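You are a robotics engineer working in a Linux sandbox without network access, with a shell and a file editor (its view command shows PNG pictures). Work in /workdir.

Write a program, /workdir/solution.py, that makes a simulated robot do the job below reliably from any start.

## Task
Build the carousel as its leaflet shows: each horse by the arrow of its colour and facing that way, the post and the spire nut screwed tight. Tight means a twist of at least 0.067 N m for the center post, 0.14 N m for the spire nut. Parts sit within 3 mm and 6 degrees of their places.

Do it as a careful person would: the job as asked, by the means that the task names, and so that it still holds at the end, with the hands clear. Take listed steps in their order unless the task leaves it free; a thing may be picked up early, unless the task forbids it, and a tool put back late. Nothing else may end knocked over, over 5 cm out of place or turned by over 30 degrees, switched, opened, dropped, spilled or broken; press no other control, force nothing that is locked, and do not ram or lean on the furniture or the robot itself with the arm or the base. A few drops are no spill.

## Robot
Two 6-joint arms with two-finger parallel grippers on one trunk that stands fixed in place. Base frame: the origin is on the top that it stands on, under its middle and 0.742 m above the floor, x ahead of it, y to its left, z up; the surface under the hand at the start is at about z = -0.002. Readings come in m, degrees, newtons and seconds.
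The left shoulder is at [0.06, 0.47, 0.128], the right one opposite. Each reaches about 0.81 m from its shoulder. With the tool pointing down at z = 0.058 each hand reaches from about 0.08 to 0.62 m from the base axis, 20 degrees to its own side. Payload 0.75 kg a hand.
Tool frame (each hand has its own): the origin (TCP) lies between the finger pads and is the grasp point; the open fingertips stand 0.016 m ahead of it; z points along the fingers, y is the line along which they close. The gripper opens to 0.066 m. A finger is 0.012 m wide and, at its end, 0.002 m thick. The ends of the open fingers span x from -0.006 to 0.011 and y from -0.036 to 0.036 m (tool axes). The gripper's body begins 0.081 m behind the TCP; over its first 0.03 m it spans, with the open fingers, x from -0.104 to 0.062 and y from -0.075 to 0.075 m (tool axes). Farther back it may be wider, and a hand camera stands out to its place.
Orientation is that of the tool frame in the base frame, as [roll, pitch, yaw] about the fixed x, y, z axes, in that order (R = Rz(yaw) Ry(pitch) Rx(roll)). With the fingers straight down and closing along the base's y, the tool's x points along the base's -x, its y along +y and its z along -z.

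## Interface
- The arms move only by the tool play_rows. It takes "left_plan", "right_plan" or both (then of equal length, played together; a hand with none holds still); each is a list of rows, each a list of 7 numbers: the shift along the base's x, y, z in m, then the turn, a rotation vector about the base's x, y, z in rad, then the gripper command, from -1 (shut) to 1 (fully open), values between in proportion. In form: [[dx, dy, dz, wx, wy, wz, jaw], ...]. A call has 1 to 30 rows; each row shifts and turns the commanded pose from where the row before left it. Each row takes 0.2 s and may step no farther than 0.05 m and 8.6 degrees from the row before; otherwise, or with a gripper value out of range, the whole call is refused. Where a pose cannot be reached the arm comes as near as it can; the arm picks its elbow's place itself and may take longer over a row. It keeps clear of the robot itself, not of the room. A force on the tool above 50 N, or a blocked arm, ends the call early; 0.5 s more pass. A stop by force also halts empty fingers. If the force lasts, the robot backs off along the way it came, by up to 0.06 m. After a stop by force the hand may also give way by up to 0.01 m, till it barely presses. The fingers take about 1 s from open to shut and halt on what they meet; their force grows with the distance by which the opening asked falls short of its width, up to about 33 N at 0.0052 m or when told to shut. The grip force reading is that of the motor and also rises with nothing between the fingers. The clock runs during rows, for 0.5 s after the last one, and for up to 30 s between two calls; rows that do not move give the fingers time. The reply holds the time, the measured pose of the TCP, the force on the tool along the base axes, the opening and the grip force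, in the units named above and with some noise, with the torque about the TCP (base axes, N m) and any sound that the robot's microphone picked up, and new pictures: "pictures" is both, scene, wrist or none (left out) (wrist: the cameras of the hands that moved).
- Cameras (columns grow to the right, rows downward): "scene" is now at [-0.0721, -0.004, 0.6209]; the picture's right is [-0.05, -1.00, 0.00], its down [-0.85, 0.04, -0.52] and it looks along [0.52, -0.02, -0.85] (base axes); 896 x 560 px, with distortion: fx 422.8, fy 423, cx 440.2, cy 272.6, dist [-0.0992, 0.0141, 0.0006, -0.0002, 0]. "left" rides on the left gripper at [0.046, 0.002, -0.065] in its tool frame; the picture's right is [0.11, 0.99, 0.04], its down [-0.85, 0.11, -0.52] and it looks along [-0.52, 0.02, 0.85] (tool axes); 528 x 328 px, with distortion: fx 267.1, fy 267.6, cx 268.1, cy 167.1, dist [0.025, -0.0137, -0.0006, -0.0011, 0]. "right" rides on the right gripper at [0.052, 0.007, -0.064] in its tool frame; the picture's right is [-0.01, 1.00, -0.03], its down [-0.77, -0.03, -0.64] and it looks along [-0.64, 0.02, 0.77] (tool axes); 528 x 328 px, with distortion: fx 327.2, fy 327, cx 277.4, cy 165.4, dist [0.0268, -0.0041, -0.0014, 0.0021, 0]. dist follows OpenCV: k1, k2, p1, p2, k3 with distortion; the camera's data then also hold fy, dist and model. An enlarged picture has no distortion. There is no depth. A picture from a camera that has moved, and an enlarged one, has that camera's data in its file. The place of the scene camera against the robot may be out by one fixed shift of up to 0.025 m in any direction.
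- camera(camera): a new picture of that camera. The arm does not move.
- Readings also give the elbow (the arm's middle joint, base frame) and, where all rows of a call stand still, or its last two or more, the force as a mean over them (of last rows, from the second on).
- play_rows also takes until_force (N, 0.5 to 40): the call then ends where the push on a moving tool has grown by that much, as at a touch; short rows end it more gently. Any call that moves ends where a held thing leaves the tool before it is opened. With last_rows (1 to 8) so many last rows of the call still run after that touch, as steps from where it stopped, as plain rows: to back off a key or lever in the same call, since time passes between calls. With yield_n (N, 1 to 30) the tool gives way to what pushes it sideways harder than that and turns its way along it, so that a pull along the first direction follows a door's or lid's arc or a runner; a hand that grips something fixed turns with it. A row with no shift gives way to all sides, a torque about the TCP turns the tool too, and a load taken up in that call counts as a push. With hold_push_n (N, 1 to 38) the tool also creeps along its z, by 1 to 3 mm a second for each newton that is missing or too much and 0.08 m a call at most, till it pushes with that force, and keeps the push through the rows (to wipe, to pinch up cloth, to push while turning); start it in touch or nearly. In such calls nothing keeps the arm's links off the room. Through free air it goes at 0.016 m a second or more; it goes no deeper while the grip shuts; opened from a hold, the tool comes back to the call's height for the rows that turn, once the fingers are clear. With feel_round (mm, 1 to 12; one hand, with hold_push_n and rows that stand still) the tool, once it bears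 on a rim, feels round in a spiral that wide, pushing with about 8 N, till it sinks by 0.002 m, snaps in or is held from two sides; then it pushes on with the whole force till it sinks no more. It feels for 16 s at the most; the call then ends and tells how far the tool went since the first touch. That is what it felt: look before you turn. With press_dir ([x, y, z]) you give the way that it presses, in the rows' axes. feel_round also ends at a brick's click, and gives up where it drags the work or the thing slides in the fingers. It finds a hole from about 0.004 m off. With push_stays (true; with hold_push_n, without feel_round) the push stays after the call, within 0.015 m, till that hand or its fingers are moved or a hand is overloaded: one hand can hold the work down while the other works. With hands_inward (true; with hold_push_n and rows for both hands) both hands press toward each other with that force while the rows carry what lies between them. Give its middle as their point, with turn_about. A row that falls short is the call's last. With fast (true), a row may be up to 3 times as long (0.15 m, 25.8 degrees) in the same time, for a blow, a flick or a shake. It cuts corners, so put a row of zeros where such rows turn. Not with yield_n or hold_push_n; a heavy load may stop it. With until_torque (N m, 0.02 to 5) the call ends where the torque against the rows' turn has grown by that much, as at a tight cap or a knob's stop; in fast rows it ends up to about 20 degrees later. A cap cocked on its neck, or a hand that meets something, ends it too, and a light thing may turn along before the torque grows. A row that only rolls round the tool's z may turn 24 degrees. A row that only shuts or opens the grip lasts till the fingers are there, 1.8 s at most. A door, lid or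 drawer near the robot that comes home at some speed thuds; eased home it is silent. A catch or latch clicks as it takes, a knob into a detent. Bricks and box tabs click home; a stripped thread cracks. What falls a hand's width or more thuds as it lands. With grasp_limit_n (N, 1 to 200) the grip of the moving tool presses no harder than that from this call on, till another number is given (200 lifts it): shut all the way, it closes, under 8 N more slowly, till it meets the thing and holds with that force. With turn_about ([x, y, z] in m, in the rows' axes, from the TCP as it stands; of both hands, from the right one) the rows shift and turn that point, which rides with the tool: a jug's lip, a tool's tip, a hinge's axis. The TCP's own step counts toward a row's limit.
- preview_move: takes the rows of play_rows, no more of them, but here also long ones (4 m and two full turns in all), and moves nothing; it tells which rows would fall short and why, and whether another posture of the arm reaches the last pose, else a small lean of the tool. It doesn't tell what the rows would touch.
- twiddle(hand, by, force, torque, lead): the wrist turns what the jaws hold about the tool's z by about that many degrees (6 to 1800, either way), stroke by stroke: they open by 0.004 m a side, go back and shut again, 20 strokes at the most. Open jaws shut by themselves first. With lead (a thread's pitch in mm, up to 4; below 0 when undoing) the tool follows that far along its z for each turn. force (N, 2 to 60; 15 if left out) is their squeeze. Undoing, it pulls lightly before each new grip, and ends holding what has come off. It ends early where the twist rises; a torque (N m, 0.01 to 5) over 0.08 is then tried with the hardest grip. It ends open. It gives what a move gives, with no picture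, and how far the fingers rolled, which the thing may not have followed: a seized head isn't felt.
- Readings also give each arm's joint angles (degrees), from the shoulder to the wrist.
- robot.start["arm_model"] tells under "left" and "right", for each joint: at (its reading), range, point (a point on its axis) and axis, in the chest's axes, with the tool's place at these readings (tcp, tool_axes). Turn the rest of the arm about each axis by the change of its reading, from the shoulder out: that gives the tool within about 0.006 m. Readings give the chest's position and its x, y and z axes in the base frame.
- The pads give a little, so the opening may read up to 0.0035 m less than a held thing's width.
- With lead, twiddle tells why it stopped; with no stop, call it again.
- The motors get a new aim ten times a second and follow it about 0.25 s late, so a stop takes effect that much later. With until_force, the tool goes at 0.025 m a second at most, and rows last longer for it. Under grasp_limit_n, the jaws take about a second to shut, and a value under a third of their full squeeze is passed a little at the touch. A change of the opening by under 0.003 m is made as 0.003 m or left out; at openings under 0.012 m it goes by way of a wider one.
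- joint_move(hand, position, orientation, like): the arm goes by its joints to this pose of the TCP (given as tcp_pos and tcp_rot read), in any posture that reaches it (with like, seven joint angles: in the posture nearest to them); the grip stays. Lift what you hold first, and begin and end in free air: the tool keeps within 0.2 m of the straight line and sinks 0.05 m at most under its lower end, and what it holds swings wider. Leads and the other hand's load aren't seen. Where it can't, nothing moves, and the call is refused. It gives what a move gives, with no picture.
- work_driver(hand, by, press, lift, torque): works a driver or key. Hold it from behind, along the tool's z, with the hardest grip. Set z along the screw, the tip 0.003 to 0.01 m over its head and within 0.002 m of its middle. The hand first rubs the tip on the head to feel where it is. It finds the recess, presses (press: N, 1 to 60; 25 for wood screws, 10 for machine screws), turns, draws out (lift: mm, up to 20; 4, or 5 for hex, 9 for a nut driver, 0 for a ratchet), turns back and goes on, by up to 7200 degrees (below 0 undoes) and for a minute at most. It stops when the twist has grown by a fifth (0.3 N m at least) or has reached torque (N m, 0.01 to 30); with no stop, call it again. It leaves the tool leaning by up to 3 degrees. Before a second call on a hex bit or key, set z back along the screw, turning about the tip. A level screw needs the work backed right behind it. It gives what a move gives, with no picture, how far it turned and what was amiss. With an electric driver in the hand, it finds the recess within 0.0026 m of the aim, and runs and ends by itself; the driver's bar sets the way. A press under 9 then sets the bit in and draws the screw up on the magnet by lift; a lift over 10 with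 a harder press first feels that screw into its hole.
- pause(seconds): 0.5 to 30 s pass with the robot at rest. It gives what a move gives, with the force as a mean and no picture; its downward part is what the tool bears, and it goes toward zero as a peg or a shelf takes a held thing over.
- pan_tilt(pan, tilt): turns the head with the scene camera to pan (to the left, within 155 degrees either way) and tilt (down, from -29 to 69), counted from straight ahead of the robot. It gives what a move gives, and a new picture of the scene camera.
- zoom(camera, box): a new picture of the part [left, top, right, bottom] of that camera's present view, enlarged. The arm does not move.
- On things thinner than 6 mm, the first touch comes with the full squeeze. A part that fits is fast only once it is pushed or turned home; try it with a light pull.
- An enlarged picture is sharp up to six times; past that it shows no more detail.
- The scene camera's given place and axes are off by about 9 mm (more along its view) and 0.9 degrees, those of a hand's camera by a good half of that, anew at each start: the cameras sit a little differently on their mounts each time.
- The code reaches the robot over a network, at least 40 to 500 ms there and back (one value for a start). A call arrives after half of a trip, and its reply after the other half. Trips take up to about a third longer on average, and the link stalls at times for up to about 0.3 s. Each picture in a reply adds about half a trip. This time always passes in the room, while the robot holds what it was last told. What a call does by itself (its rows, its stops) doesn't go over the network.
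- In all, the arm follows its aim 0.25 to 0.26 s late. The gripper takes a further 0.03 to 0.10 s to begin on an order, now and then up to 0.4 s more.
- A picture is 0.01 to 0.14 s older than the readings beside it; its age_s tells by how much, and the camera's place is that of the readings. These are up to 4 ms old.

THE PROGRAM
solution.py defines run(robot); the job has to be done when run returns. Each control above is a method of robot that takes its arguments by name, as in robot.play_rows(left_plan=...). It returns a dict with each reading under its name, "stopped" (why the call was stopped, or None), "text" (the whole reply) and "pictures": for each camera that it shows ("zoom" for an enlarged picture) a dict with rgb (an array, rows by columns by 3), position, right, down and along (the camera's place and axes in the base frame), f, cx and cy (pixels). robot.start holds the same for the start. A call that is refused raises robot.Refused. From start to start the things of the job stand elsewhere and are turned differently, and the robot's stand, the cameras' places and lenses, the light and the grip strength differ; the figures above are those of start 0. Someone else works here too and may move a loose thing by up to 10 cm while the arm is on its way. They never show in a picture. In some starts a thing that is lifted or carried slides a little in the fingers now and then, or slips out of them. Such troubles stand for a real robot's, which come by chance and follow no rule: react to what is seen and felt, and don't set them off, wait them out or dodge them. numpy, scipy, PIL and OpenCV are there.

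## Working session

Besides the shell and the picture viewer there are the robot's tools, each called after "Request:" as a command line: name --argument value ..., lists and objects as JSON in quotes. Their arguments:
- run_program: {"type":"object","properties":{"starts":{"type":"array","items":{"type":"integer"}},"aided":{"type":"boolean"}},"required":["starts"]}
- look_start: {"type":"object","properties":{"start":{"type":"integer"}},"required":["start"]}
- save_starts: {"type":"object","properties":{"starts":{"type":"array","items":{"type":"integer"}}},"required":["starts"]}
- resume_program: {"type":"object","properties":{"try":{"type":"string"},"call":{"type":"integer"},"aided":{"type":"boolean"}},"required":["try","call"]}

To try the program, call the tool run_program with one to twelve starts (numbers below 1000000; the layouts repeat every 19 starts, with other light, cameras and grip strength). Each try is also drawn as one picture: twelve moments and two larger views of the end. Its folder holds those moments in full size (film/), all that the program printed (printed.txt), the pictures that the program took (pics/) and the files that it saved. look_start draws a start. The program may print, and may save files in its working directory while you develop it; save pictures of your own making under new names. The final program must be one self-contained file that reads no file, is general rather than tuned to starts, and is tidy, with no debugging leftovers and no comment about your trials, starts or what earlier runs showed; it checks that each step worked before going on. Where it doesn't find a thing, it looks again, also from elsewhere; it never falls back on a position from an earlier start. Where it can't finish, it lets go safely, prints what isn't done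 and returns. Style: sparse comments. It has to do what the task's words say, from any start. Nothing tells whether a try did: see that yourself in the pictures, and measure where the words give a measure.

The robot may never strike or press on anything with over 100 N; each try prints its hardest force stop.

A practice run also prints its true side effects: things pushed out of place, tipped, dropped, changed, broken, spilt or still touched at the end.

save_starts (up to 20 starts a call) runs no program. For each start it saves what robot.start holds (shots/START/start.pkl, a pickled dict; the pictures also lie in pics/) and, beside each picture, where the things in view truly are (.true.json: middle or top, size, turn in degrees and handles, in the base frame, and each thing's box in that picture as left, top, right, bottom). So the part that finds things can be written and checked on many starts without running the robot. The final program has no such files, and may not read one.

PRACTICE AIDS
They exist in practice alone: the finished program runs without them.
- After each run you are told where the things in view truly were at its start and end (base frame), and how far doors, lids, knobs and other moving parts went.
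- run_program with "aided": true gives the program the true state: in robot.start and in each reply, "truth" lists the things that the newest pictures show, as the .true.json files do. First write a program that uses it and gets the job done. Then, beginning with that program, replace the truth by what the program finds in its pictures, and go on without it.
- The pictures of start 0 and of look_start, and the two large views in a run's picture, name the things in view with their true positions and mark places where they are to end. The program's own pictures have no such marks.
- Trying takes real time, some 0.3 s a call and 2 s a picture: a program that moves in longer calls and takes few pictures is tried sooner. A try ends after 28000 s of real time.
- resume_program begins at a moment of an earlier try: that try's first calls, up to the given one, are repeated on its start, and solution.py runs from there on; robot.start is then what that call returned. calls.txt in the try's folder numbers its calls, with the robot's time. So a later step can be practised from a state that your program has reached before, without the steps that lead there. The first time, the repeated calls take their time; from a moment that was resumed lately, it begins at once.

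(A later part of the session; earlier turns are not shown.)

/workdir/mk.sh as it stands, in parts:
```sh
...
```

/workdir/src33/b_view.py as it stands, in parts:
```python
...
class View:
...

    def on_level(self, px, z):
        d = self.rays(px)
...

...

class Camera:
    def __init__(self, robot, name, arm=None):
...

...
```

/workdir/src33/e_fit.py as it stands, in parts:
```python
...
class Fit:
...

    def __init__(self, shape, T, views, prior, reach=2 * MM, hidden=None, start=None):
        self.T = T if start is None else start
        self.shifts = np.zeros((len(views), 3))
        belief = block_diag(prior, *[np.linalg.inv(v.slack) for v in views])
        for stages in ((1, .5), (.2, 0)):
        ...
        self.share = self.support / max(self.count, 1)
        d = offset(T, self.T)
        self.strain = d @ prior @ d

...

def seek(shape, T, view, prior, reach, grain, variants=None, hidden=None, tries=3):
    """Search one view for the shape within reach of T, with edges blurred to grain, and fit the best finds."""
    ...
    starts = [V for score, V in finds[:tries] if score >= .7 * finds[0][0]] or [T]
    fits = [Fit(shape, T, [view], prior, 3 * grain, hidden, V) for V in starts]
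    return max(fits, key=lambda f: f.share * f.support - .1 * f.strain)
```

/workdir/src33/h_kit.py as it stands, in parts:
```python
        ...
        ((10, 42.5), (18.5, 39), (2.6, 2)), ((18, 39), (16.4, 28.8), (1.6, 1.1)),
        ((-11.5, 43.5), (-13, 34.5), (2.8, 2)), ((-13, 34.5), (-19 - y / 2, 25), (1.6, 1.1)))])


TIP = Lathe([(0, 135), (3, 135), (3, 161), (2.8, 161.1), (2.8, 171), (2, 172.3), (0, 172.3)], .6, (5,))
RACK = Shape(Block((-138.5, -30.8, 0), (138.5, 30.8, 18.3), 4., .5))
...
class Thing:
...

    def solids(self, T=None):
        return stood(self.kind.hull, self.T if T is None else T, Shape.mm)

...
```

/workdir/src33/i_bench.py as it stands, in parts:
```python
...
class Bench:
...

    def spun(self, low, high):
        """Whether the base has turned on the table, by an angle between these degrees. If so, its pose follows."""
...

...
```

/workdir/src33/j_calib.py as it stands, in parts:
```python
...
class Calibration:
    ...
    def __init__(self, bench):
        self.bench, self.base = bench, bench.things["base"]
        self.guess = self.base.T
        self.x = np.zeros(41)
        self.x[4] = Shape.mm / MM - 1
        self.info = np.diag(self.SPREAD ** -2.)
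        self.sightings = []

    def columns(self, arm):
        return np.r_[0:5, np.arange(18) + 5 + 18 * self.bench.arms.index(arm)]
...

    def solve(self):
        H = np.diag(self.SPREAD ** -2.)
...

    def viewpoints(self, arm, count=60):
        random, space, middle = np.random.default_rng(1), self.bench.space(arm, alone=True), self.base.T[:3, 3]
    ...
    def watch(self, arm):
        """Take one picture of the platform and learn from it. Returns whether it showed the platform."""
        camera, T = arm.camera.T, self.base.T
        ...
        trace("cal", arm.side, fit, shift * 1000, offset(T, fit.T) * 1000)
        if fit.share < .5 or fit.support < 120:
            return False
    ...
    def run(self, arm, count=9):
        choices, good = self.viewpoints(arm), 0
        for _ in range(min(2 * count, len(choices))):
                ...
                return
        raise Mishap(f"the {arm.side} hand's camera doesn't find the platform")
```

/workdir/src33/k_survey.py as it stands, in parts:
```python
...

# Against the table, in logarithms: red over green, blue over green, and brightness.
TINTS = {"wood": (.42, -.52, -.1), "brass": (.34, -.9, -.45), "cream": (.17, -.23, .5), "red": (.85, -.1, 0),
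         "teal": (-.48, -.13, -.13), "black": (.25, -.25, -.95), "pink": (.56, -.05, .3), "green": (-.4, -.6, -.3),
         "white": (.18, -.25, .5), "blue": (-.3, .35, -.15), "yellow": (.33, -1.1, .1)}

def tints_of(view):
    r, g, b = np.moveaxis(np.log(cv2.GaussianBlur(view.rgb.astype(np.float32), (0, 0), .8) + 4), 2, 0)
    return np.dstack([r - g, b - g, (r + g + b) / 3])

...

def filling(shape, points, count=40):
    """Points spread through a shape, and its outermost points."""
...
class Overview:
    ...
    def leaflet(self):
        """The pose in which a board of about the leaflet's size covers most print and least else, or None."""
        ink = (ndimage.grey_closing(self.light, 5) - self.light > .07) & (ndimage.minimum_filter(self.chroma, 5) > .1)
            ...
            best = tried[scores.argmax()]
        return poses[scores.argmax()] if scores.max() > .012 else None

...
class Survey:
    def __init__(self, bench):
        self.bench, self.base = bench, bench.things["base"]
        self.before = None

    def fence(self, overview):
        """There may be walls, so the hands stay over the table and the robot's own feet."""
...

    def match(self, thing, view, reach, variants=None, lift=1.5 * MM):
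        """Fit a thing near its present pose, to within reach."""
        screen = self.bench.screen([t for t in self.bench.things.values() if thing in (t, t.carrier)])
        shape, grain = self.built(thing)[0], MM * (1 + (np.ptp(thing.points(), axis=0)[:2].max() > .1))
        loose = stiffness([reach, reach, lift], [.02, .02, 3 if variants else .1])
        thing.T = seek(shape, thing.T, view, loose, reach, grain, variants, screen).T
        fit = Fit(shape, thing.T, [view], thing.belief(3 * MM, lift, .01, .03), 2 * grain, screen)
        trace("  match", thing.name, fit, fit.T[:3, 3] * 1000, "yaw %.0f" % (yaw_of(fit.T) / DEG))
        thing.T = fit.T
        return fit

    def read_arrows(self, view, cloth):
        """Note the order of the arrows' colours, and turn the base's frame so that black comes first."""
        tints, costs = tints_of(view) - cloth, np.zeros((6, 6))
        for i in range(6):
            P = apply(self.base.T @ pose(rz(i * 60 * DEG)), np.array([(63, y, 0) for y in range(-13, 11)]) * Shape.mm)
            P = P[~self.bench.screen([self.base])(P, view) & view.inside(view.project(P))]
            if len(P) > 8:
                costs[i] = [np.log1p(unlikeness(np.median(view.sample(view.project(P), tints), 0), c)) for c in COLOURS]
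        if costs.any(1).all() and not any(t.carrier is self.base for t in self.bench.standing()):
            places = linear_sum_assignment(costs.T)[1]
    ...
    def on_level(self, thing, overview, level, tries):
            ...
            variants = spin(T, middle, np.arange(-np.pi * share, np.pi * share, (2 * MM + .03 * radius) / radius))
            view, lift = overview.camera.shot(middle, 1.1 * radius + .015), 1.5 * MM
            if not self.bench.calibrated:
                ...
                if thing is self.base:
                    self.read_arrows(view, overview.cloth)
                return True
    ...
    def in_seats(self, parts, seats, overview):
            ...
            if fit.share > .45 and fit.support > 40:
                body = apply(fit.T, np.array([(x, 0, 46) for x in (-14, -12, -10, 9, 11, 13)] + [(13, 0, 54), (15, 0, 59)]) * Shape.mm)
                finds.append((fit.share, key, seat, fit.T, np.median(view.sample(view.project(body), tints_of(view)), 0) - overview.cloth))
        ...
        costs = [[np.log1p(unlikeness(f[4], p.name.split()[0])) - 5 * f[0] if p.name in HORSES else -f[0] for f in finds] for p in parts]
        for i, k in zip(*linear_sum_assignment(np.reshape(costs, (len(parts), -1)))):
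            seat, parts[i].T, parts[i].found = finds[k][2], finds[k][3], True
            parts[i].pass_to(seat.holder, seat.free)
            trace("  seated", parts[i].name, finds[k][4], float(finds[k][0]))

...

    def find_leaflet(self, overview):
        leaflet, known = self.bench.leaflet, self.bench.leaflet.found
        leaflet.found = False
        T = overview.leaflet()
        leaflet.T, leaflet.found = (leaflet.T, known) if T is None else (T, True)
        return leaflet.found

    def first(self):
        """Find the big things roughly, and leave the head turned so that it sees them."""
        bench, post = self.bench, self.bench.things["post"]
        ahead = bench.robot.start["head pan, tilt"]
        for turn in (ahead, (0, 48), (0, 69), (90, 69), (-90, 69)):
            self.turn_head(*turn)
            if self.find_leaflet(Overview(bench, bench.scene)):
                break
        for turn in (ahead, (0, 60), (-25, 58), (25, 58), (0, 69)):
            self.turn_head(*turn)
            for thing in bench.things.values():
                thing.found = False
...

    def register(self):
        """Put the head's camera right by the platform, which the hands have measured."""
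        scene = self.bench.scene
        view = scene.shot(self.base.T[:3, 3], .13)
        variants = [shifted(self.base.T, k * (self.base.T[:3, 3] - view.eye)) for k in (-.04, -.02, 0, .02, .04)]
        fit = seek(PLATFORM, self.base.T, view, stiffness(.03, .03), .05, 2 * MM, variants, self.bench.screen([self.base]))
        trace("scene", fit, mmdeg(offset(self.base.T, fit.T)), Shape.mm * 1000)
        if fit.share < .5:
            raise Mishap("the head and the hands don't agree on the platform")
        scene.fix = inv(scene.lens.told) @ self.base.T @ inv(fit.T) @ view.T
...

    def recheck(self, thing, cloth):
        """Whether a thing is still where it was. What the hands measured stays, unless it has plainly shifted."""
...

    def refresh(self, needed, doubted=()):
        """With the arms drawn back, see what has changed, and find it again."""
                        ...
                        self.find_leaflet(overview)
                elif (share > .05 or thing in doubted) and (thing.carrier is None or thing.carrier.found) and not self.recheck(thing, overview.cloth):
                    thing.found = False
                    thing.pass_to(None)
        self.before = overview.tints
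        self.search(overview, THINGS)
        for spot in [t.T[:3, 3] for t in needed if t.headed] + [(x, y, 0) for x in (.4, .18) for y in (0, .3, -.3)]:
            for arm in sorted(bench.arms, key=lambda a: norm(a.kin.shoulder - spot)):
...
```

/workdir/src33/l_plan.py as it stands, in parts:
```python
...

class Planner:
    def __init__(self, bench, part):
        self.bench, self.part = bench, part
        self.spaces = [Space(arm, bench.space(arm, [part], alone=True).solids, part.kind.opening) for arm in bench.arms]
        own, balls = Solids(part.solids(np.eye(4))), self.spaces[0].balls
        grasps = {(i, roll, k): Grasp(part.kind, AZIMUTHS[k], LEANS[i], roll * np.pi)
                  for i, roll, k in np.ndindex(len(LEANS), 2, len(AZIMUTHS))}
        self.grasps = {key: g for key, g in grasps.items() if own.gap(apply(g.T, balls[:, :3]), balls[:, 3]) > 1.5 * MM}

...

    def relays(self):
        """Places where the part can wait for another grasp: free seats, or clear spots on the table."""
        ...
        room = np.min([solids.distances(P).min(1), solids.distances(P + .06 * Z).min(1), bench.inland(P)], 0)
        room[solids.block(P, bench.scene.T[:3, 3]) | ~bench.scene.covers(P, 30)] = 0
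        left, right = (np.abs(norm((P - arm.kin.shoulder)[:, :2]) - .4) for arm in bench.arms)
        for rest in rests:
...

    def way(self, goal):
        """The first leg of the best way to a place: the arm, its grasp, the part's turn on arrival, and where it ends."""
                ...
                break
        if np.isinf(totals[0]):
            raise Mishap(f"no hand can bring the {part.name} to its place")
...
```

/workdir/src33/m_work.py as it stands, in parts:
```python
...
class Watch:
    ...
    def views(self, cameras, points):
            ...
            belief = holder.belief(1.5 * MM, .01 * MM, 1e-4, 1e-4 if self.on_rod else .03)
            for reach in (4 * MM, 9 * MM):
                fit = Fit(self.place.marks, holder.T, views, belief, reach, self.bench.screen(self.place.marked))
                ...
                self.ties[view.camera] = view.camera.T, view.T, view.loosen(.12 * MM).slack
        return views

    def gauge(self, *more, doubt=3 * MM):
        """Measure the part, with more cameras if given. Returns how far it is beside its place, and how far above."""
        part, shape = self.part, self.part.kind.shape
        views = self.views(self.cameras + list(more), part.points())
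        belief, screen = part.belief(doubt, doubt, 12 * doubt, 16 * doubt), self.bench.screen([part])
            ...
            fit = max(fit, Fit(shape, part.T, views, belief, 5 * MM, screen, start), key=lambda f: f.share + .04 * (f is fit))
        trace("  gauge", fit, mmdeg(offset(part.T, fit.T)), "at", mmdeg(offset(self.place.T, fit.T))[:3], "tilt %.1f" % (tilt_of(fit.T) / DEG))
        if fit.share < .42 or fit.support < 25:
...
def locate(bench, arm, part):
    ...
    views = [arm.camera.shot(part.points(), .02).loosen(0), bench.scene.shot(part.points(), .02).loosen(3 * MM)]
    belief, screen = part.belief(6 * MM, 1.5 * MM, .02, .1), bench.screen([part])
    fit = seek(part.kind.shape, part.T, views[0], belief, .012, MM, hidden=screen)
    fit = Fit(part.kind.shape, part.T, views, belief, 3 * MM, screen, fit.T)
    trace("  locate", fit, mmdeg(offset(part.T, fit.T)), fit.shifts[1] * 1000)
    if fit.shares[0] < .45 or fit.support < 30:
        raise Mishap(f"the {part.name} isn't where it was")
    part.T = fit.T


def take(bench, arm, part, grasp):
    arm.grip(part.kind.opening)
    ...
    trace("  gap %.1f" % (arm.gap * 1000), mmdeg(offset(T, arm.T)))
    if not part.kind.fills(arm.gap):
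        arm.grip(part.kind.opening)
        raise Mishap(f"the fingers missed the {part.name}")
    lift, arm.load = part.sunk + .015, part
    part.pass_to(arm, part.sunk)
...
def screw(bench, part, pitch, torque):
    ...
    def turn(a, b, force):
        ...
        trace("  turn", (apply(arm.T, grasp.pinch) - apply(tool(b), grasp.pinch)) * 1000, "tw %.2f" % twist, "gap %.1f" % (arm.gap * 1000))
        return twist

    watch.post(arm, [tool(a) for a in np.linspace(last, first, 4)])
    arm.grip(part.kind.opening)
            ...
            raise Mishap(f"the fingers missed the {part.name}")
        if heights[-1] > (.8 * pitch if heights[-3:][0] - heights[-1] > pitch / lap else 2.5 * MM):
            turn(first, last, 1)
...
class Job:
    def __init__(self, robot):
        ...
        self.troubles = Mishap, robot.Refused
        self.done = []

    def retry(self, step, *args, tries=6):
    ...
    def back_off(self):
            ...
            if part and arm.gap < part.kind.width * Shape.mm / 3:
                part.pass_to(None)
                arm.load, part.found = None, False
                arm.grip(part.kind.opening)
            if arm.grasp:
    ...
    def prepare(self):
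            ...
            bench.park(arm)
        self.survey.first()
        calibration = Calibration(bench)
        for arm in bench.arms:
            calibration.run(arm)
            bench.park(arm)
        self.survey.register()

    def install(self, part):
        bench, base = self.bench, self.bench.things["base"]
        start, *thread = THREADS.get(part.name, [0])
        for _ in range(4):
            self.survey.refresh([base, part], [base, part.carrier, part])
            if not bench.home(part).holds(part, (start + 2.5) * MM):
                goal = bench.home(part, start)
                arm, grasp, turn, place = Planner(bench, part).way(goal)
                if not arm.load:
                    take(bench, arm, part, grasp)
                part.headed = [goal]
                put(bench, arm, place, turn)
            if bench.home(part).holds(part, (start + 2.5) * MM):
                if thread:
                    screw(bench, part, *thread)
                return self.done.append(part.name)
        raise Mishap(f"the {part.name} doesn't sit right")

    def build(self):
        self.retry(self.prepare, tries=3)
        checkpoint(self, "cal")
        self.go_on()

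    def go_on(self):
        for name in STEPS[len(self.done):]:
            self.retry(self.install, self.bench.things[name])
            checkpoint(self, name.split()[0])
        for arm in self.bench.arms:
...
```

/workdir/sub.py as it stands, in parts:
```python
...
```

```bash
cd /workdir && cat > t.py <<'E'
from sub import *
sub('e','''    def __init__(self, shape, T, views, prior, reach=2 * MM, hidden=None, start=None):
        self.T = T if start is None else start
        self.shifts = np.zeros((len(views), 3))
''','''    def __init__(self, shape, T, views, prior, reach, hidden, start=None, shifts=0):
        self.T = T if start is None else start
        self.shifts = np.zeros((len(views), 3)) + shifts
''')
cut('e','''        d = offset(T, self.T)
        self.strain''','def seek','''        d = np.r_[offset(T, self.T), self.shifts.ravel()]
        self.strain = d @ belief @ d
        self.merit = self.share * self.support - .1 * self.strain


''')
sub('e','''    fits = [Fit(shape, T, [view], prior, 3 * grain, hidden, V) for V in starts]
    return max(fits, key=lambda f: f.share * f.support - .1 * f.strain)
''','''    return max((Fit(shape, T, [view], prior, 3 * grain, hidden, V) for V in starts), key=lambda f: f.merit)


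def agree(shape, T, views, prior, hidden, plain=.55, variants=None):
    """Fit a shape to several views. A view that doesn't plainly bear the fit out is searched for a better start."""
    fit = Fit(shape, T, views, prior, 4 * MM, hidden)
    loose = block_diag(np.eye(3) / (6 * MM) ** 2, prior[3:, 3:])
    for i, view in enumerate(views):
        if len(fit.sights[i].P) > 25 and fit.shares[i] < max(plain, .75 * fit.shares.max()):
            alone = seek(shape, T, view, loose, .012, MM, variants, hidden, 2)
            if alone.share > max(fit.shares[i] + .06, .4):
                shifts, middle = fit.shifts.copy(), alone.sights[0].P.mean(0)
                shifts[i] = apply(alone.T, middle) + alone.shifts[0] - apply(fit.T, middle)
                fit = max(fit, Fit(shape, T, views, prior, 4 * MM, hidden, alone.T),
                          Fit(shape, T, views, prior, 3 * MM, hidden, fit.T, shifts), key=lambda f: f.merit)
    return fit
''')
cut('m','''            for reach in (4 * MM, 9 * MM):''','''        return views''','''            fit = agree(self.place.marks, holder.T, views, belief, self.bench.screen(self.place.marked))
            trace("  marks", fit, mmdeg(offset(holder.T, fit.T))[[0, 1, 5]], *fit.shifts * 1000)
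            if fit.share < .4 and fit.count >= 40:
                raise Mishap(f"the {holder.name} isn't where it was")
            holder.T = fit.T
            for view, shift, slack, share in zip(views, fit.shifts, fit.slacks, fit.shares):
                if share > .38:
                    view.T, view.slack = shifted(view.T, -shift), slack
                    self.ties[view.camera] = view.camera.T, view.T, view.loosen(.12 * MM).slack
''')
cut('m','''        part, shape = self.part, self.part.kind.shape
        views = self.views''','''        trace("  gauge"''','''        part, slid = self.part, None
        views = self.views(self.cameras + list(more), part.points())
        if part.carrier in self.bench.arms:
            tool = part.carrier.T @ pose(p=part.carrier.grasp.pinch)
            slid = [turned(part.T, a * DEG * tool[:3, 1], tool[:3, 3]) for a in range(-24, 25, 3)]
        belief, screen = part.belief(doubt, doubt, 12 * doubt, 16 * doubt), self.bench.screen([part])
        fit = agree(part.kind.shape, part.T, views, belief, screen, 1 if doubt > 3 * MM else .48, slid)
''')
cut('m','''    belief, screen = part.belief(6 * MM''','''    trace("  locate"''','''    fit = agree(part.kind.shape, part.T, views, part.belief(6 * MM, 1.5 * MM, .02, .1), bench.screen([part]), 1)
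''')
sub('m','''    if fit.shares[0] < .45 or fit.support < 30:
''','''    if fit.shares[0] < .45 or fit.support < 30:
        part.lose()
''')
sub('h','''    def solids(self, T=None):''','''    def lose(self):
        self.pass_to(None)
        self.found = False

    def solids(self, T=None):''')
sub('m','''                part.pass_to(None)
                arm.load, part.found = None, False
''','''                part.lose()
                arm.load = None
''')
sub('m','''        if heights[-1] > (.8 * pitch if heights[-3:][0] - heights[-1] > pitch / lap else 2.5 * MM):''','''        if heights[-1] > 2.2 * MM:''')
sub('m','''        return twist

''','''        check_grip(arm, part)
        return twist

''')
sub('m','''        if not part.kind.fills(arm.gap):
            raise Mishap(f"the fingers missed the {part.name}")
        if heights''','''        check_grip(arm, part)
        if heights''')
sub('m','''    if not part.kind.fills(arm.gap):
        arm.grip(part.kind.opening)
        raise Mishap(f"the fingers missed the {part.name}")
''','''    check_grip(arm, part)
''')
sub('m','''def take(''','''def check_grip(arm, part):
    if not part.kind.fills(arm.gap):
        arm.grip(part.kind.opening)
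        raise Mishap(f"the fingers missed the {part.name}")


def take(''')
# calibration
sub('j','''        self.guess = self.base.T
''','''        self.guess = pose(rz(yaw_of(self.base.T)), self.base.T[:3, 3])
''')
sub('j','''        self.info = np.diag(self.SPREAD ** -2.)
        self.sightings = []
''','''        self.info = np.diag(self.SPREAD ** -2.)
        self.sightings, self.colours = [], np.zeros((6, 6))
        self.adopt()
''')
cut('j','''    def solve(self):''','''    def viewpoints''','''    def adopt(self):
        for arm in self.bench.arms:
            arm.errors = self.x[self.columns(arm)[5:]].reshape(3, 6)
        self.base.T, Shape.mm = self.place(self.x), MM * (1 + self.x[4])

    def solve(self):
        """Returns how ill each sighting fits."""
        for _ in range(4):
            self.info, strains = np.diag(self.SPREAD ** -2.), []
            g = self.info @ self.x
            for arm, read, seen, W in self.sightings:
                r, J = self.misfit(arm, read, seen)
                strains.append(r @ W @ r)
                W = W / np.sqrt(1 + strains[-1] / 30)
                self.info, g = self.info + J.T @ W @ J, g + J.T @ W @ r
            self.x = self.x - np.linalg.solve(self.info, g)
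        self.adopt()
        return strains

''')
cut('j','''        if fit.share < .5 or fit.support < 120:''','''    def run(''','''        if fit.share > .7 and fit.support > 120:
            self.colours += self.bench.arrow_costs(view, fit.T)
            self.sightings.append((arm, arm.read, self.sighting(camera, fit.T), self.weights(camera, fit.spread)))
            while max(strains := self.solve()) > 60:
                trace("outlier", np.array(strains).round())
                self.sightings.pop(int(np.argmax(strains)))

''')
sub('j','''and learn from it. Returns whether it showed the platform."""''','''and learn from it."""''')
cut('j','''        choices, good =''','''        raise Mishap(f"the {arm.side} hand's''','''        choices = self.viewpoints(arm)
        for _ in range(min(2 * count, len(choices))):
            gains = [np.linalg.slogdet(self.info + H)[1] - .5 * norm(q - arm.q) for q, H in choices]
            self.bench.travel(arm, choices.pop(int(np.argmax(gains)))[0], .05)
            self.watch(arm)
            if sum(sighting[0] is arm for sighting in self.sightings) == count:
                trace("strains", int(sum(self.solve())), arm.errors[1] / DEG)
                return
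''')
sub('i','''    def spun(self''','''    def arrow_costs(self, view, T):
        """How unlike each colour each arrow looks beside the wood, with the platform in pose T."""
        tints, screen, costs = tints_of(view), self.screen([self.things["base"]]), np.zeros((6, 6))
        spots = np.array([[(x, y, 0) for y in np.arange(-13, 2, .5)] for x in (63, 69.5)]) * Shape.mm
        for i in range(6):
            P = apply(T @ pose(rz(i * 60 * DEG)), spots)
            P = P[:, ~screen(P[0], view) & ~screen(P[1], view) & view.inside(view.project(P)).all(0)]
            if P.shape[1] > 8:
                arrow, wood = np.median(view.sample(view.project(P), tints), 1)
                costs[i] = [np.log1p(unlikeness(arrow - wood + TINTS["wood"], colour)) for colour in COLOURS]
        return costs

    def spun(self''')
# move the colour helpers forward
import glob
k=glob.glob('src/k_*')[0]; s=open(k).read(); i=s.index('# Against the table'); j=s.index('def filling'); blk=s[i:j]; open(k,'w').write(s[:i]+s[j:])
sub('b','class Camera:',blk+'class Camera:')
E
python3 t.py; cat > t.py <<'E'
from dev import *
for d in sorted(glob.glob('runs/03[0-3]_*')):
    n,s=int(d[5:8]),int(d.split('start')[1])
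    if not os.path.exists(d+'/trace.txt'): continue
    F=fits(n,s); b=Bench(Fake(s)); b.screen=lambda w:(lambda P,v:np.zeros(len(P),bool)); C=[];o=[]
    for k,f in F.items():
        if f.get('tag','').startswith(('cal','match base','scene')) and f['call']<62:
            c=b.arrow_costs(views(f)[0],f['T']); C.append(c); r=np.array([c[(np.arange(6)+k)%6,range(6)].sum() for k in range(6)]); o.append('%.0f'%(r[1:].min()-r[0]))
    if C: c=np.mean(C,0); print(n,s,c.argmin(1),np.diag(c),np.sort(c,1)[:,1],' '.join(o))
E
python3 t.py
```

```text
30 11 [5 1 2 3 4 5] [2.46 1.06 1.8  1.8  1.78 1.26] [2.46 2.87 3.11 2.65 3.05 3.8 ] -15 13 13 13 14
30 14 [0 1 2 3 4 5] [1.75 1.4  1.88 0.88 1.82 1.29] [2.49 2.63 2.55 2.22 3.13 3.68] -5 14 12 11 12 12 14 8 13 12 10 16 5 -0 9 3 10 12 12 13 12 13
32 0 [0 1 2 3 4 5] [1.74 0.62 1.4  0.92 1.32 0.87] [1.92 2.66 2.88 2.32 3.06 3.71] 11 12 15 12 13 13 13 12 11 13 12 14 15 9 8 13 10 9 13 11
33 0 [0 1 2 3 4 5] [1.75 0.76 1.5  1.07 1.5  0.92] [1.99 2.67 2.86 2.37 2.97 3.67] -14 12 15 12 13 13 13 12 11 13 13 14 15 9 8 13 11 9 13 11
33 2 [0 1 2 3 4 5] [2.09 0.85 1.84 1.38 1.8  1.67] [2.32 2.9  3.29 2.44 3.38 4.03] 11 12 13 11 11 10 9 10 10 11 13 12 9 11 9 13 8 11 12 11
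33 33 [0 1 2 3 4 5] [1.5  0.72 1.27 0.78 1.4  1.01] [2.32 2.67 2.74 2.24 3.01 3.63] -4 12 9 13 13 11 15 15 10 14 15 13 13 15 14 15 14 13 15 4
33 9 [0 1 2 3 4 5] [1.8  1.19 1.99 1.5  1.82 1.75] [2.68 3.   3.27 2.32 3.34 4.24] 9 15 10 9 11 9 9 10 9 11 13 10 11 14 15 14 13 11 10 9
```

```bash
cd /workdir && cat > t.py <<'E'
from dev import *
import dev
R=[]; u=unlikeness
def un(t,c):
    if c=='black': R.append(t)
    return u(t,c)
dev.unlikeness=un; A=[]
for d in sorted(glob.glob('runs/033_*')):
    n,s=int(d[5:8]),int(d.split('start')[1])
    F=fits(n,s); b=Bench(Fake(s)); b.screen=lambda w:(lambda P,v:np.zeros(len(P),bool))
    for k,f in F.items():
        if f.get('tag','').startswith(('cal','scene')) and f['call']<62:
            R.clear(); b.arrow_costs(views(f)[0],f['T'])
            if len(R)==6: A.append(np.array(R))
A=np.array(A); print(np.median(A,0)); print(A.std(0)); print([TINTS[c] for c in COLOURS])
E
python3 t.py; grep -h seated runs/03[0-3]*/trace.txt | sed 's/^c[0-9]* *seated//' | sort | awk '{printf "%s;",$0}' | sed 's/ horse//g; s/  */ /g'
```

```text
[[ 0.09 -0.11 -0.75]
 [ 0.55 -0.01  0.54]
 [-0.67 -0.66 -0.09]
 [ 0.11 -0.19  0.81]
 [-0.43  0.45  0.08]
 [ 0.25 -1.41  0.22]]
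[[0.07 0.11 0.37]
 [0.06 0.13 0.1 ]
 [0.26 0.13 0.19]
 [0.06 0.11 0.17]
 [0.24 0.25 0.12]
 [0.06 0.49 0.2 ]]
[(0.25, -0.25, -0.95), (0.56, -0.05, 0.3), (-0.4, -0.6, -0.3), (0.18, -0.25, 0.5), (-0.3, 0.35, -0.15), (0.33, -1.1, 0.1)]
 black [ 0.09 -0.11 -1.25] 0.66; black [ 0.17 -0.12 -1.21] 0.69; black [ 0.21 -0.14 -0.68] 0.59; black [ 0.22 -0.11 -0.69] 0.67; black [ 0.25 -0.62 -0.28] 0.71; black [ 0.26 -0.61 -0.28] 0.70; black [ 0.33 -0.28 -0.39] 0.62; blue [-0.01 0.19 -0.27] 0.68; blue [-0.01 0.2 -0.27] 0.68; blue [-0.09 0.2 -0.12] 0.63; blue [-0.25 0.34 -0.57] 0.71; blue [-0.32 0.31 -0.35] 0.62; blue [-0.34 0.35 -0.49] 0.72; blue [-0.35 0.39 -0.68] 0.65; green [-0.21 -0.61 -0.38] 0.67; green [-0.21 -0.61 -0.38] 0.67; green [-0.25 -0.74 -0.35] 0.58; green [-0.28 -0.88 -0.22] 0.66; green [-0.44 -0.55 -0.66] 0.68; green [-0.54 -0.73 -0.61] 0.71; green [-0.64 -0.83 -0.77] 0.63; pink [ 0.51 -0.07 0.07] 0.65; pink [ 0.51 -0.07 0.07] 0.65; pink [ 0.55 0.02 -0.09] 0.63; pink [ 0.61 -0.07 0.2 ] 0.58; pink [ 0.65 0.06 -0.01] 0.64; pink [ 0.67 0.04 -0.08] 0.68; pink [0.68 0.1 0.11] 0.63; post [ 0.29 -0.44 0.05] 0.78; post [ 0.34 -1.11 -0.66] 0.82; post [ 0.35 -0.54 0.1 ] 0.78; post [ 0.37 -0.46 0.15] 0.89; post [ 0.37 -0.46 0.15] 0.89; post [ 0.41 -0.67 -0.17] 0.83; post [ 0.59 -1.6 -0.59] 0.89; white [ 0.09 -0.15 0.3 ] 0.72; white [ 0.13 -0.18 0.4 ] 0.74; white [ 0.15 -0.18 0.4 ] 0.63; white [ 0.15 -0.18 0.4 ] 0.63; white [ 0.2 -0.18 0.2 ] 0.65; white [ 0.29 -0.57 0.07] 0.65; white [ 0.36 -0.45 0.07] 0.65; yellow [ 0.26 -1.13 -0.27] 0.75; yellow [ 0.3 -1.23 -0.14] 0.64; yellow [ 0.3 -1.24 -0.14] 0.64; yellow [ 0.34 -1.4 -0.2 ] 0.76; yellow [ 0.37 -1.11 0.03] 0.64; yellow [ 0.4 -1.31 -0.45] 0.69; yellow [ 0.47 -1.23 -0.21] 0.61;
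```

```bash
cd /workdir && cat > t.py <<'E'
from sub import *
cut('b','''"black": (.25''','''

def tints_of''','''"black": (.13, -.13, -.8), "pink": (.57, 0, .3), "green": (-.5, -.65, -.3),
         "white": (.14, -.19, .55), "blue": (-.35, .38, -.15), "yellow": (.3, -1.25, 0)}
''')
sub('k','''        """The pose in which a board of about the leaflet's size covers most print and least else, or None."""''','''        """The pose in which a board of about the leaflet's size covers most print and least else, after its score."""''')
sub('k','''        return poses[scores.argmax()] if scores.max() > .012 else None''','''        return scores.max(), poses[scores.argmax()]''')
E
python3 t.py; cat > t.py <<'E'
from dev import *
class F2(Fake):
    def camera(s,camera): return {'pictures':{camera:s.start['pictures'][camera]}}
for n in list(range(19))+[33,52]:
    b=Bench(F2(n)); f,Shape.mm=true_poses(b); b.table=f.table
    o=Overview(b,b.scene); sc,T=o.leaflet(); tr=f.things['leaflet']
    print(n,'%.3f'%sc,mmdeg(offset(np.eye(4),inv(tr.T)@T))[[0,1,5]].round() if tr.found else None, tr.T[:2,3],end=' | ')
E
python3 t.py; ls runs/033_start33/pics | head; grep -n pan_tilt runs/033_start33/calls.txt | cut -c1-150
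```

```text
0 0.029 [14. 71. -5.] [ 0.54 -0.08] | 1 0.027 [-10.  -1.   0.] [0.52 0.07] | 2 0.023 [-12.  -9.  -1.] [ 0.5  -0.07] | 3 0.039 [10. -8. -1.] [0.54 0.08] | 4 0.045 [ 3. -8.  1.] [0.41 0.06] | 5 0.028 [ 8. 16. -7.] [ 0.5  -0.02] | 6 0.031 [22.  5. -4.] [0.5  0.04] | 7 0.023 [5. 1. 0.] [0.51 0.1 ] | 8 0.018 [  4. -25.   2.] [ 0.5  -0.12] | 9 0.025 [-5. 18. -1.] [ 0.52 -0.06] | 10 0.023 [ 7. -3. -5.] [ 0.49 -0.05] | 11 0.033 [ -0. -13.  -2.] [0.48 0.04] | 12 0.053 None [0. 0.] | 13 0.025 [-15.   8.  -3.] [ 0.49 -0.09] | 14 0.026 None [0. 0.] | 15 0.053 None [0. 0.] | 16 0.033 [ 2. -7.  1.] [0.43 0.11] | 17 0.037 [14. 19. -1.] [0.52 0.09] | 18 0.035 [-16.   4.  -0.] [0.54 0.1 ] | 33 0.001 None [0. 0.] | 52 0.026 None [0. 0.] | 000_left.json
000_left.png
000_right.json
000_right.png
000_scene.json
000_scene.png
004_scene.json
004_scene.png
005_scene.json
005_scene.png
3:3 11.5 s pan_tilt
5:5 15.1 s pan_tilt
7:7 18.8 s pan_tilt
9:9 22.4 s pan_tilt
```

View /workdir/runs/033_start33/film.png

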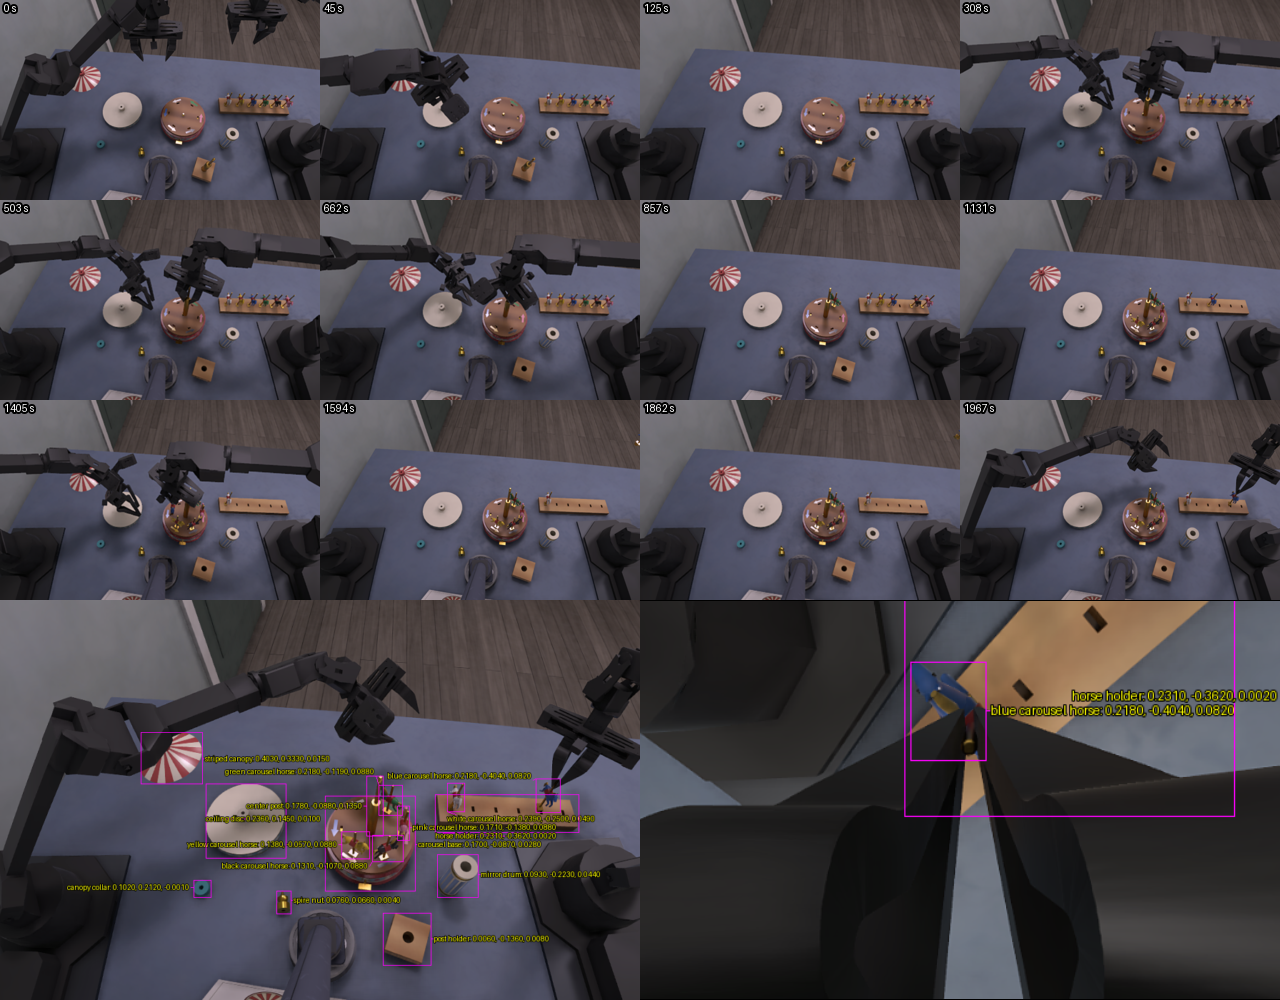

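```bash
cd /workdir && cat > t.py <<'E'
from sub import *
sub('k','''        self.before = None

''','''        self.before, self.leaflet_score = None, 0.

''')
cut('k','''    def match(self''','''    def on_level(''','''    def match(self, thing, view, reach, variants=None, lift=1.5 * MM):
        """Fit a thing near its present pose, to within reach."""
        screen = self.bench.screen([t for t in self.bench.things.values() if thing in (t, t.carrier)])
        shape, grain = self.built(thing)[0], MM * (1 + (np.ptp(thing.points(), axis=0)[:2].max() > .1))
        tilt = min(10 * lift, .02)
        loose = stiffness([reach, reach, lift], [tilt, tilt, 3 if variants else .1])
        thing.T = seek(shape, thing.T, view, loose, reach, grain, variants, screen).T
        fit = Fit(shape, thing.T, [view], thing.belief(3 * MM, lift / 2, tilt / 2, .03), 2 * grain, screen)
        trace("  match", thing.name, fit, fit.T[:3, 3] * 1000, "yaw %.0f" % (yaw_of(fit.T) / DEG))
        thing.T = fit.T
        return fit

    def face_arrows(self, view):
        """The platform's outline repeats six times round; the arrows' colours tell how the base is turned."""
        costs, places = self.bench.arrow_costs(view, self.base.T), np.array([self.bench.arrows[c] for c in COLOURS])
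        turn = np.argmin([costs[(places + k) % 6, range(6)].sum() + 2 * (k > 0) for k in range(6)])
        trace('  arrows', costs.argmin(1), costs.min(1), turn)
        self.base.T = self.base.T @ pose(rz(turn * 60 * DEG))

''')
sub('k','''view, lift = overview.camera.shot(middle, 1.1 * radius + .015), 1.5 * MM''','''view, lift = overview.camera.shot(middle, 1.1 * radius + .015), self.play(thing)''')
sub('k','''    def face_arrows(''','''    def play(self, thing):
        """How far a thing's height may be off. What stands on the table is level with it."""
        return 1.5 * MM if thing.carrier or tilt_of(thing.T) > .1 else .02 * MM

    def face_arrows(''')
sub('k','''self.read_arrows(view, overview.cloth)''','''self.face_arrows(view)''')
cut('k','''                body = apply(fit.T''','''        for i, k in zip(*linear''','''                coat = view.sample(view.project(apply(fit.T, COAT * Shape.mm)), tints_of(view)) - overview.cloth
                finds.append((fit.share, key, seat, fit.T, coat))
        finds = list({f[1]: f for f in sorted(finds, key=lambda f: f[0])}.values())
        costs = [[(np.log1p(unlikeness(coat, p.name.split()[0])).mean() if p.name in HORSES else 0) - 5 * share
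                  for share, *_, coat in finds] for p in parts]
''')
sub('k','''finds[k][4], float(finds[k][0]))''','''np.median(finds[k][4], 0), np.array(costs)[:, k] - costs[i][k])''')
sub('h','''TIP = Lathe''','''COAT = np.array([(x, y, 46) for x in (-15, -12, -9, 8, 11, 14) for y in (-3.5, 0, 3.5)] + [(14, 0, 53), (21, 0, 59)])
TIP = Lathe''')
sub('h','''(1.6, 1.1)))])


''','''(1.6, 1.1)))])
''')
cut('k','''    def find_leaflet(''','''        for turn in (ahead, (0, 60)''','''    def find_leaflet(self, overview):
        leaflet, known = self.bench.leaflet, self.bench.leaflet.found
        leaflet.found = False
        score, T = overview.leaflet()
        trace("leaflet %.3f" % score, T[:2, 3] * 1000, yaw_of(T) / DEG)
        if score > max(.7 * self.leaflet_score, .01):
            leaflet.T, self.leaflet_score, known = T, score, True
        leaflet.found = known

    def first(self):
        """Find the big things roughly, and leave the head turned so that it sees them."""
        bench, post = self.bench, self.bench.things["post"]
        ahead = bench.robot.start["head pan, tilt"]
        for turn in (ahead, (0, 48), (0, 69), (150, 69), (-150, 69)):
            if self.leaflet_score < .018:
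                self.turn_head(*turn)
                self.find_leaflet(Overview(bench, bench.scene))
''')
cut('k','''    def register(self):''','''        view = scene.shot''','''    def register(self, rough):
        """Put the head's camera right by the platform, which it saw in a rough pose and the hands have measured."""
        scene = self.bench.scene
''')
sub('k','''        if fit.share < .5:
            raise Mishap("the head and''','''        if fit.share < .6 or norm(swing(*unit([rough[:3, 3] - view.eye, fit.T[:3, 3] - view.eye]))) > .002:
            raise Mishap("the head and''')
sub('k','''Shape.mm * 1000)
''','''Shape.mm * 1000, 600 * norm(swing(*unit([rough[:3, 3] - view.eye, fit.T[:3, 3] - view.eye]))))
''')
cut('k','''    def recheck(''','''    def refresh(''','''    def recheck(self, thing):
        """Whether a thing is still where it was. What the hands measured stays, unless it has plainly shifted."""
        if thing is self.base:
            self.bench.spun(-30, 30)
        T, view = thing.T, self.bench.scene.shot(thing.points(), .015)
        fit = self.match(thing, view, 5 * MM if thing.carrier else 10 * MM, None, self.play(thing))
        seen, miss = fit.count > (120 if thing.name in HORSES else 60), offset(T, fit.T)
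        if not seen or thing.carrier or fit.share < .5 or (norm(miss[:3]) < 3 * MM and norm(miss[3:]) < 3 * DEG):
            thing.T = T
        if thing is self.base and fit.share > .5:
            self.face_arrows(view)
        return not seen or fit.share > (.36 if thing.carrier is self.base else .42 if thing.carrier else .5)

    def covered(self, thing):
        """Whether later parts hide and hold a part of the carousel."""
        stack = [self.bench.things[name] for name in STACK]
        above = stack[stack.index(thing) + 1 if thing in stack else 1:]
        return thing.carrier is self.base and any(t.carrier is self.base for t in above)

''')
cut('k','''                elif (share > .05 or thing in doubted)''','''        self.before = overview''','''                elif (share > .05 or thing in doubted) and (thing.carrier or thing).found and not self.covered(thing):
                    if not self.recheck(thing):
                        thing.lose()
''')
sub('k','''for t in needed if t.headed] +''','''for t in needed if not t.found and t.T[:3, 3].any()] +''')
# planner
cut('l','''class Planner:''','''        own, balls''','''class Planner:
    """Plans for a part among the things as they stand, or as they will when some more parts are at home."""

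    def __init__(self, bench, part, ahead=()):
        self.bench, self.part = bench, part
        built = [s for t in ahead for s in t.solids(bench.home(t).T)]
        self.spaces = [Space(arm, bench.space(arm, [part, *ahead], True, built).solids, part.kind.opening) for arm in bench.arms]
''')
sub('l','''    def relays(self):''','''    def relays(self, later):''')
sub('l','''        room[solids.block(P, bench.scene.T[:3, 3]) | ~bench.scene.covers(P, 30)] = 0
''','''        room = np.minimum(room, norm((P - bench.things["base"].T[:3, 3])[:, :2]) - .11)
        eye = bench.scene.T[:3, 3]
        room[solids.block(P, eye) | later.spaces[0].solids.block(P, eye - .2 * unit(eye - P)) | ~bench.scene.covers(P, 30)] = 0
''')
cut('l','''    def way(self''','''        if np.isinf(totals[0])''','''    def way(self, goal, later=None):
        """The first leg of the best way to a place: the arm, its grasp, the part's turn on arrival, and where it ends.

        The last leg may be priced by the planner for a later time."""
        part, held = self.part, self.part.carrier in self.bench.arms
        places, prices, finals = [Place(None, part.T, part.sunk / Shape.mm), goal], [], []
        for direct in (True, False):
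            places += [] if direct else self.relays(later or self)
            prices += [self.prices(place.T, place.free) for place in places[len(prices):]]
            finals = finals + [later.prices(place.T, place.free) for place in places[len(finals):]] if later else prices
            legs, costs = {}, np.zeros((len(places),) * 2)
            for i, j in itertools.product(range(len(places)), range(1, len(places))):
                table = finals if j == 1 else prices
                legs[i, j] = self.leg_in_hand(places[j]) if held and i == 0 else self.leg(table[i], table[j])
                costs[j, i] = legs[i, j][0] + REGRASP
            totals, after = dijkstra(costs, indices=1, return_predecessors=True)
            if totals[0] < 2.2 * REGRASP:
                break
''')
cut('m','''        self.survey.first()
''',None,'''        self.survey.first()
        rough, calibration = self.base.T, Calibration(bench)
        for arm in bench.arms:
            calibration.run(arm)
            bench.park(arm)
        places = linear_sum_assignment(calibration.colours.T)[1]
        bench.arrows = dict(zip(COLOURS, (places - places[0]) % 6))
        self.base.T = self.base.T @ pose(rz(places[0] * 60 * DEG))
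        self.survey.register(rough)

    def carry(self, part, leg):
        arm, grasp, turn, place = leg
        if not arm.load:
            take(self.bench, arm, part, grasp)
        put(self.bench, arm, place, turn)

    def set_aside(self, part):
        """Move a part that would be hard to get at beside the finished carousel."""
        bench = self.bench
        self.survey.refresh([self.base, part], [part])
        goal, later = bench.home(part, 7), Planner(bench, part, self.parts[:self.parts.index(part)])
        leg = Planner(bench, part).way(goal, later)
        if leg[-1] is not goal:
            self.carry(part, leg)

    def install(self, part):
        bench = self.bench
        start, *thread = THREADS.get(part.name, [0])
        for _ in range(4):
            self.survey.refresh([self.base, part], [self.base, part.carrier, part])
            if not bench.home(part).holds(part, (start + 2.5) * MM):
                part.headed = [bench.home(part, start)]
                self.carry(part, Planner(bench, part).way(*part.headed))
            if bench.home(part).holds(part, (start + 2.5) * MM):
                if thread:
                    screw(bench, part, *thread)
                    self.tight.add(part)
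                return
        raise Mishap(f"the {part.name} doesn't sit right")

    def undone(self):
        return [p for p in self.parts if not self.bench.home(p).holds(p) or (p.name in THREADS and p not in self.tight)]

    def build(self):
        self.retry(self.prepare, tries=3)
        checkpoint(self, "cal")
        self.survey.refresh([]); compare(self.bench)
        for name in ("nut", "collar"):
            self.retry(self.set_aside, self.bench.things[name])
        checkpoint(self, "aside")
        self.go_on()

    def go_on(self):
        for _ in range(2 * len(STEPS)):
            if not self.undone():
                self.survey.refresh([self.base], self.parts + [self.base])
                if not self.undone():
                    return
            part = self.undone()[0]
            self.retry(self.install, part)
            checkpoint(self, part.name.split()[0])
''')
sub('m','''        self.done = []
''','''        self.base, self.parts = self.bench.things["base"], [self.bench.things[name] for name in STEPS]
        self.tight = set()
''')
E
python3 t.py; cat > e.py <<'E'
def run(robot):
    j=Job(Counted(robot))
    guarded(j.build); print([p.name for p in j.undone()])
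E
sh mk.sh; cat > t.py <<'E'
from dev import *
for n in range(19):
    r=Counted(Fake(n)); r.truth=r.r.truth; j=Job(r); b=j.bench; truth_boxes(b); b.calibrated=True
    for k in ('nut','collar'):
        p=b.things[k]
        if not p.found: continue
        t0=time.time()
        try:
            g=b.home(p,7); leg=Planner(b,p).way(g,Planner(b,p,j.parts[:j.parts.index(p)])); leg[-1] is g or print(n,'  ->',leg[-1].T[:3,3],tilt_of(leg[-1].T),p.T[:3,3],b.things['base'].T[:3,3],'%.0fs'%(time.time()-t0))
        except Mishap as e: print(n,e)
E
python3 t.py | grep -v "collar 0"
```

```text
c0 plan nut 3.17 right lean 90 
c0 plan collar 1.22 right lean 30 
c0 plan nut 6.08 left lean 90 
c0 plan collar 1.17 right lean 40 
c0 plan nut 1.65 right lean 50 
c0 plan nut 2.57 right lean 75 
c0 plan nut 2.16 right lean 75 
c0 plan nut 8.05 right lean 90 relay
5   -> [ 0.45 -0.36  0.01] 1.7278759594743862 [ 0.3  -0.2   0.01] [ 0.32 -0.04  0.05] 10s
c0 plan nut 3.72 right lean 90 
c0 plan nut 1.54 right lean 50 
c0 plan collar 1.00 right lean 30 
c0 plan nut 2.29 right lean 75 
9 no hand can bring the nut to its place
c0 plan nut 8.06 right lean 90 relay
10   -> [ 0.45 -0.36  0.01] 1.7278759594743862 [ 0.31 -0.14  0.01] [ 0.27 -0.02  0.05] 14s
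c0 plan nut 2.02 right lean 62 
c0 plan nut 1.61 right lean 50 
c0 plan nut 1.57 right lean 62 
c0 plan nut 2.18 left lean 50 
c0 plan collar 1.03 left lean 40 
c0 plan nut 1.55 right lean 50 
c0 plan nut 3.86 right lean 90 
c0 plan nut 7.61 right lean 105 
c0 plan nut 8.93 left lean 105 relay
18   -> [0.45 0.36 0.  ] 1.7278759594743862 [0.45 0.07 0.  ] [0.3  0.05 0.05] 9s
c0 plan collar 1.40 right lean 40 
```

```bash
cd /workdir && cat > t.py <<'E'
from dev import *
import dev
dev.trace=lambda *a:0
ims=[]
for n in (1,5,9,10,17,18):
    r=Counted(Fake(n)); r.truth=r.r.truth; j=Job(r); b=j.bench; truth_boxes(b); b.calibrated=True; p=b.things['nut']
    P=Planner(b,p); L=Planner(b,p,j.parts[:-1]); a=P.prices(p.T,0); g=b.home(p,7); G=L.prices(g.T,g.free)
    print(n,'now',a.min((2,3))[:,4:].round(1).tolist(),'later',L.prices(p.T,0).min((2,3))[:,4:].round(1).tolist())
    R=P.relays(L); print('   ',[(r.T[:2,3].round(2).tolist(),round(P.leg(a,P.prices(r.T,0))[0],1),round(P.leg(L.prices(r.T,0),G)[0],1)) for r in R if tilt_of(r.T)<.1])
    v=b.scene.lens; im=(255*(v.rgb/255.)**.7).astype(np.uint8)
    for r in R+[p]: cv2.circle(im,tuple(v.project(r.T[:3,3]).astype(int)),12,(0,255,0),1)
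    ims.append(cv2.resize(im,(640,400),interpolation=cv2.INTER_AREA))
save('a',grid(ims,3))
E
python3 t.py | sed 's/np.float64//g'
```

```text
1 now [[inf, inf, inf, inf, 4.2, 3.8, inf], [inf, inf, inf, inf, inf, inf, inf]] later [[inf, inf, inf, inf, 4.2, 3.8, inf], [inf, inf, inf, inf, inf, inf, inf]]
    [([0.13, -0.08], (inf), (1.1)), ([0.45, 0.4], (inf), (0.9)), ([0.13, -0.06], (inf), (1.2))]
5 now [[inf, inf, inf, inf, inf, inf, inf], [inf, inf, inf, inf, 2.2, 2.2, 3.5]] later [[inf, inf, inf, inf, inf, inf, inf], [inf, inf, inf, inf, inf, 2.7, 3.5]]
    [([0.13, 0.0], (inf), (0.9)), ([0.45, 0.38], (inf), (1.4)), ([0.45, -0.38], (inf), (0.6))]
9 now [[inf, inf, inf, inf, inf, inf, inf], [inf, inf, inf, inf, inf, inf, inf]] later [[inf, inf, inf, inf, inf, inf, 5.8], [inf, inf, inf, inf, inf, inf, inf]]
    [([0.11, -0.1], (inf), (0.5)), ([0.45, 0.38], (inf), (2.0)), ([0.13, -0.04], (inf), (0.4))]
10 now [[inf, inf, inf, inf, inf, inf, inf], [inf, inf, inf, inf, 1.8, 1.7, 2.5]] later [[inf, inf, inf, inf, inf, inf, inf], [inf, inf, inf, inf, inf, inf, 2.5]]
    [([0.41, 0.28], (inf), (0.8)), ([0.45, -0.38], (inf), (0.6)), ([0.11, 0.0], (inf), (1.5))]
17 now [[inf, inf, inf, inf, inf, inf, inf], [inf, inf, inf, inf, inf, 4.2, 3.3]] later [[inf, inf, inf, inf, inf, inf, inf], [inf, inf, inf, inf, inf, 4.2, 3.3]]
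    [([0.45, 0.38], (inf), (0.5)), ([0.11, -0.08], (inf), (1.0)), ([0.45, -0.38], (inf), (0.9))]
18 now [[inf, inf, inf, inf, inf, 2.3, 2.9], [inf, inf, inf, inf, inf, inf, inf]] later [[inf, inf, inf, inf, inf, 5.7, inf], [inf, inf, inf, inf, inf, inf, inf]]
    [([0.13, 0.0], (inf), (1.2)), ([0.45, 0.38], (inf), (0.6)), ([0.45, -0.38], (inf), (1.4))]
```

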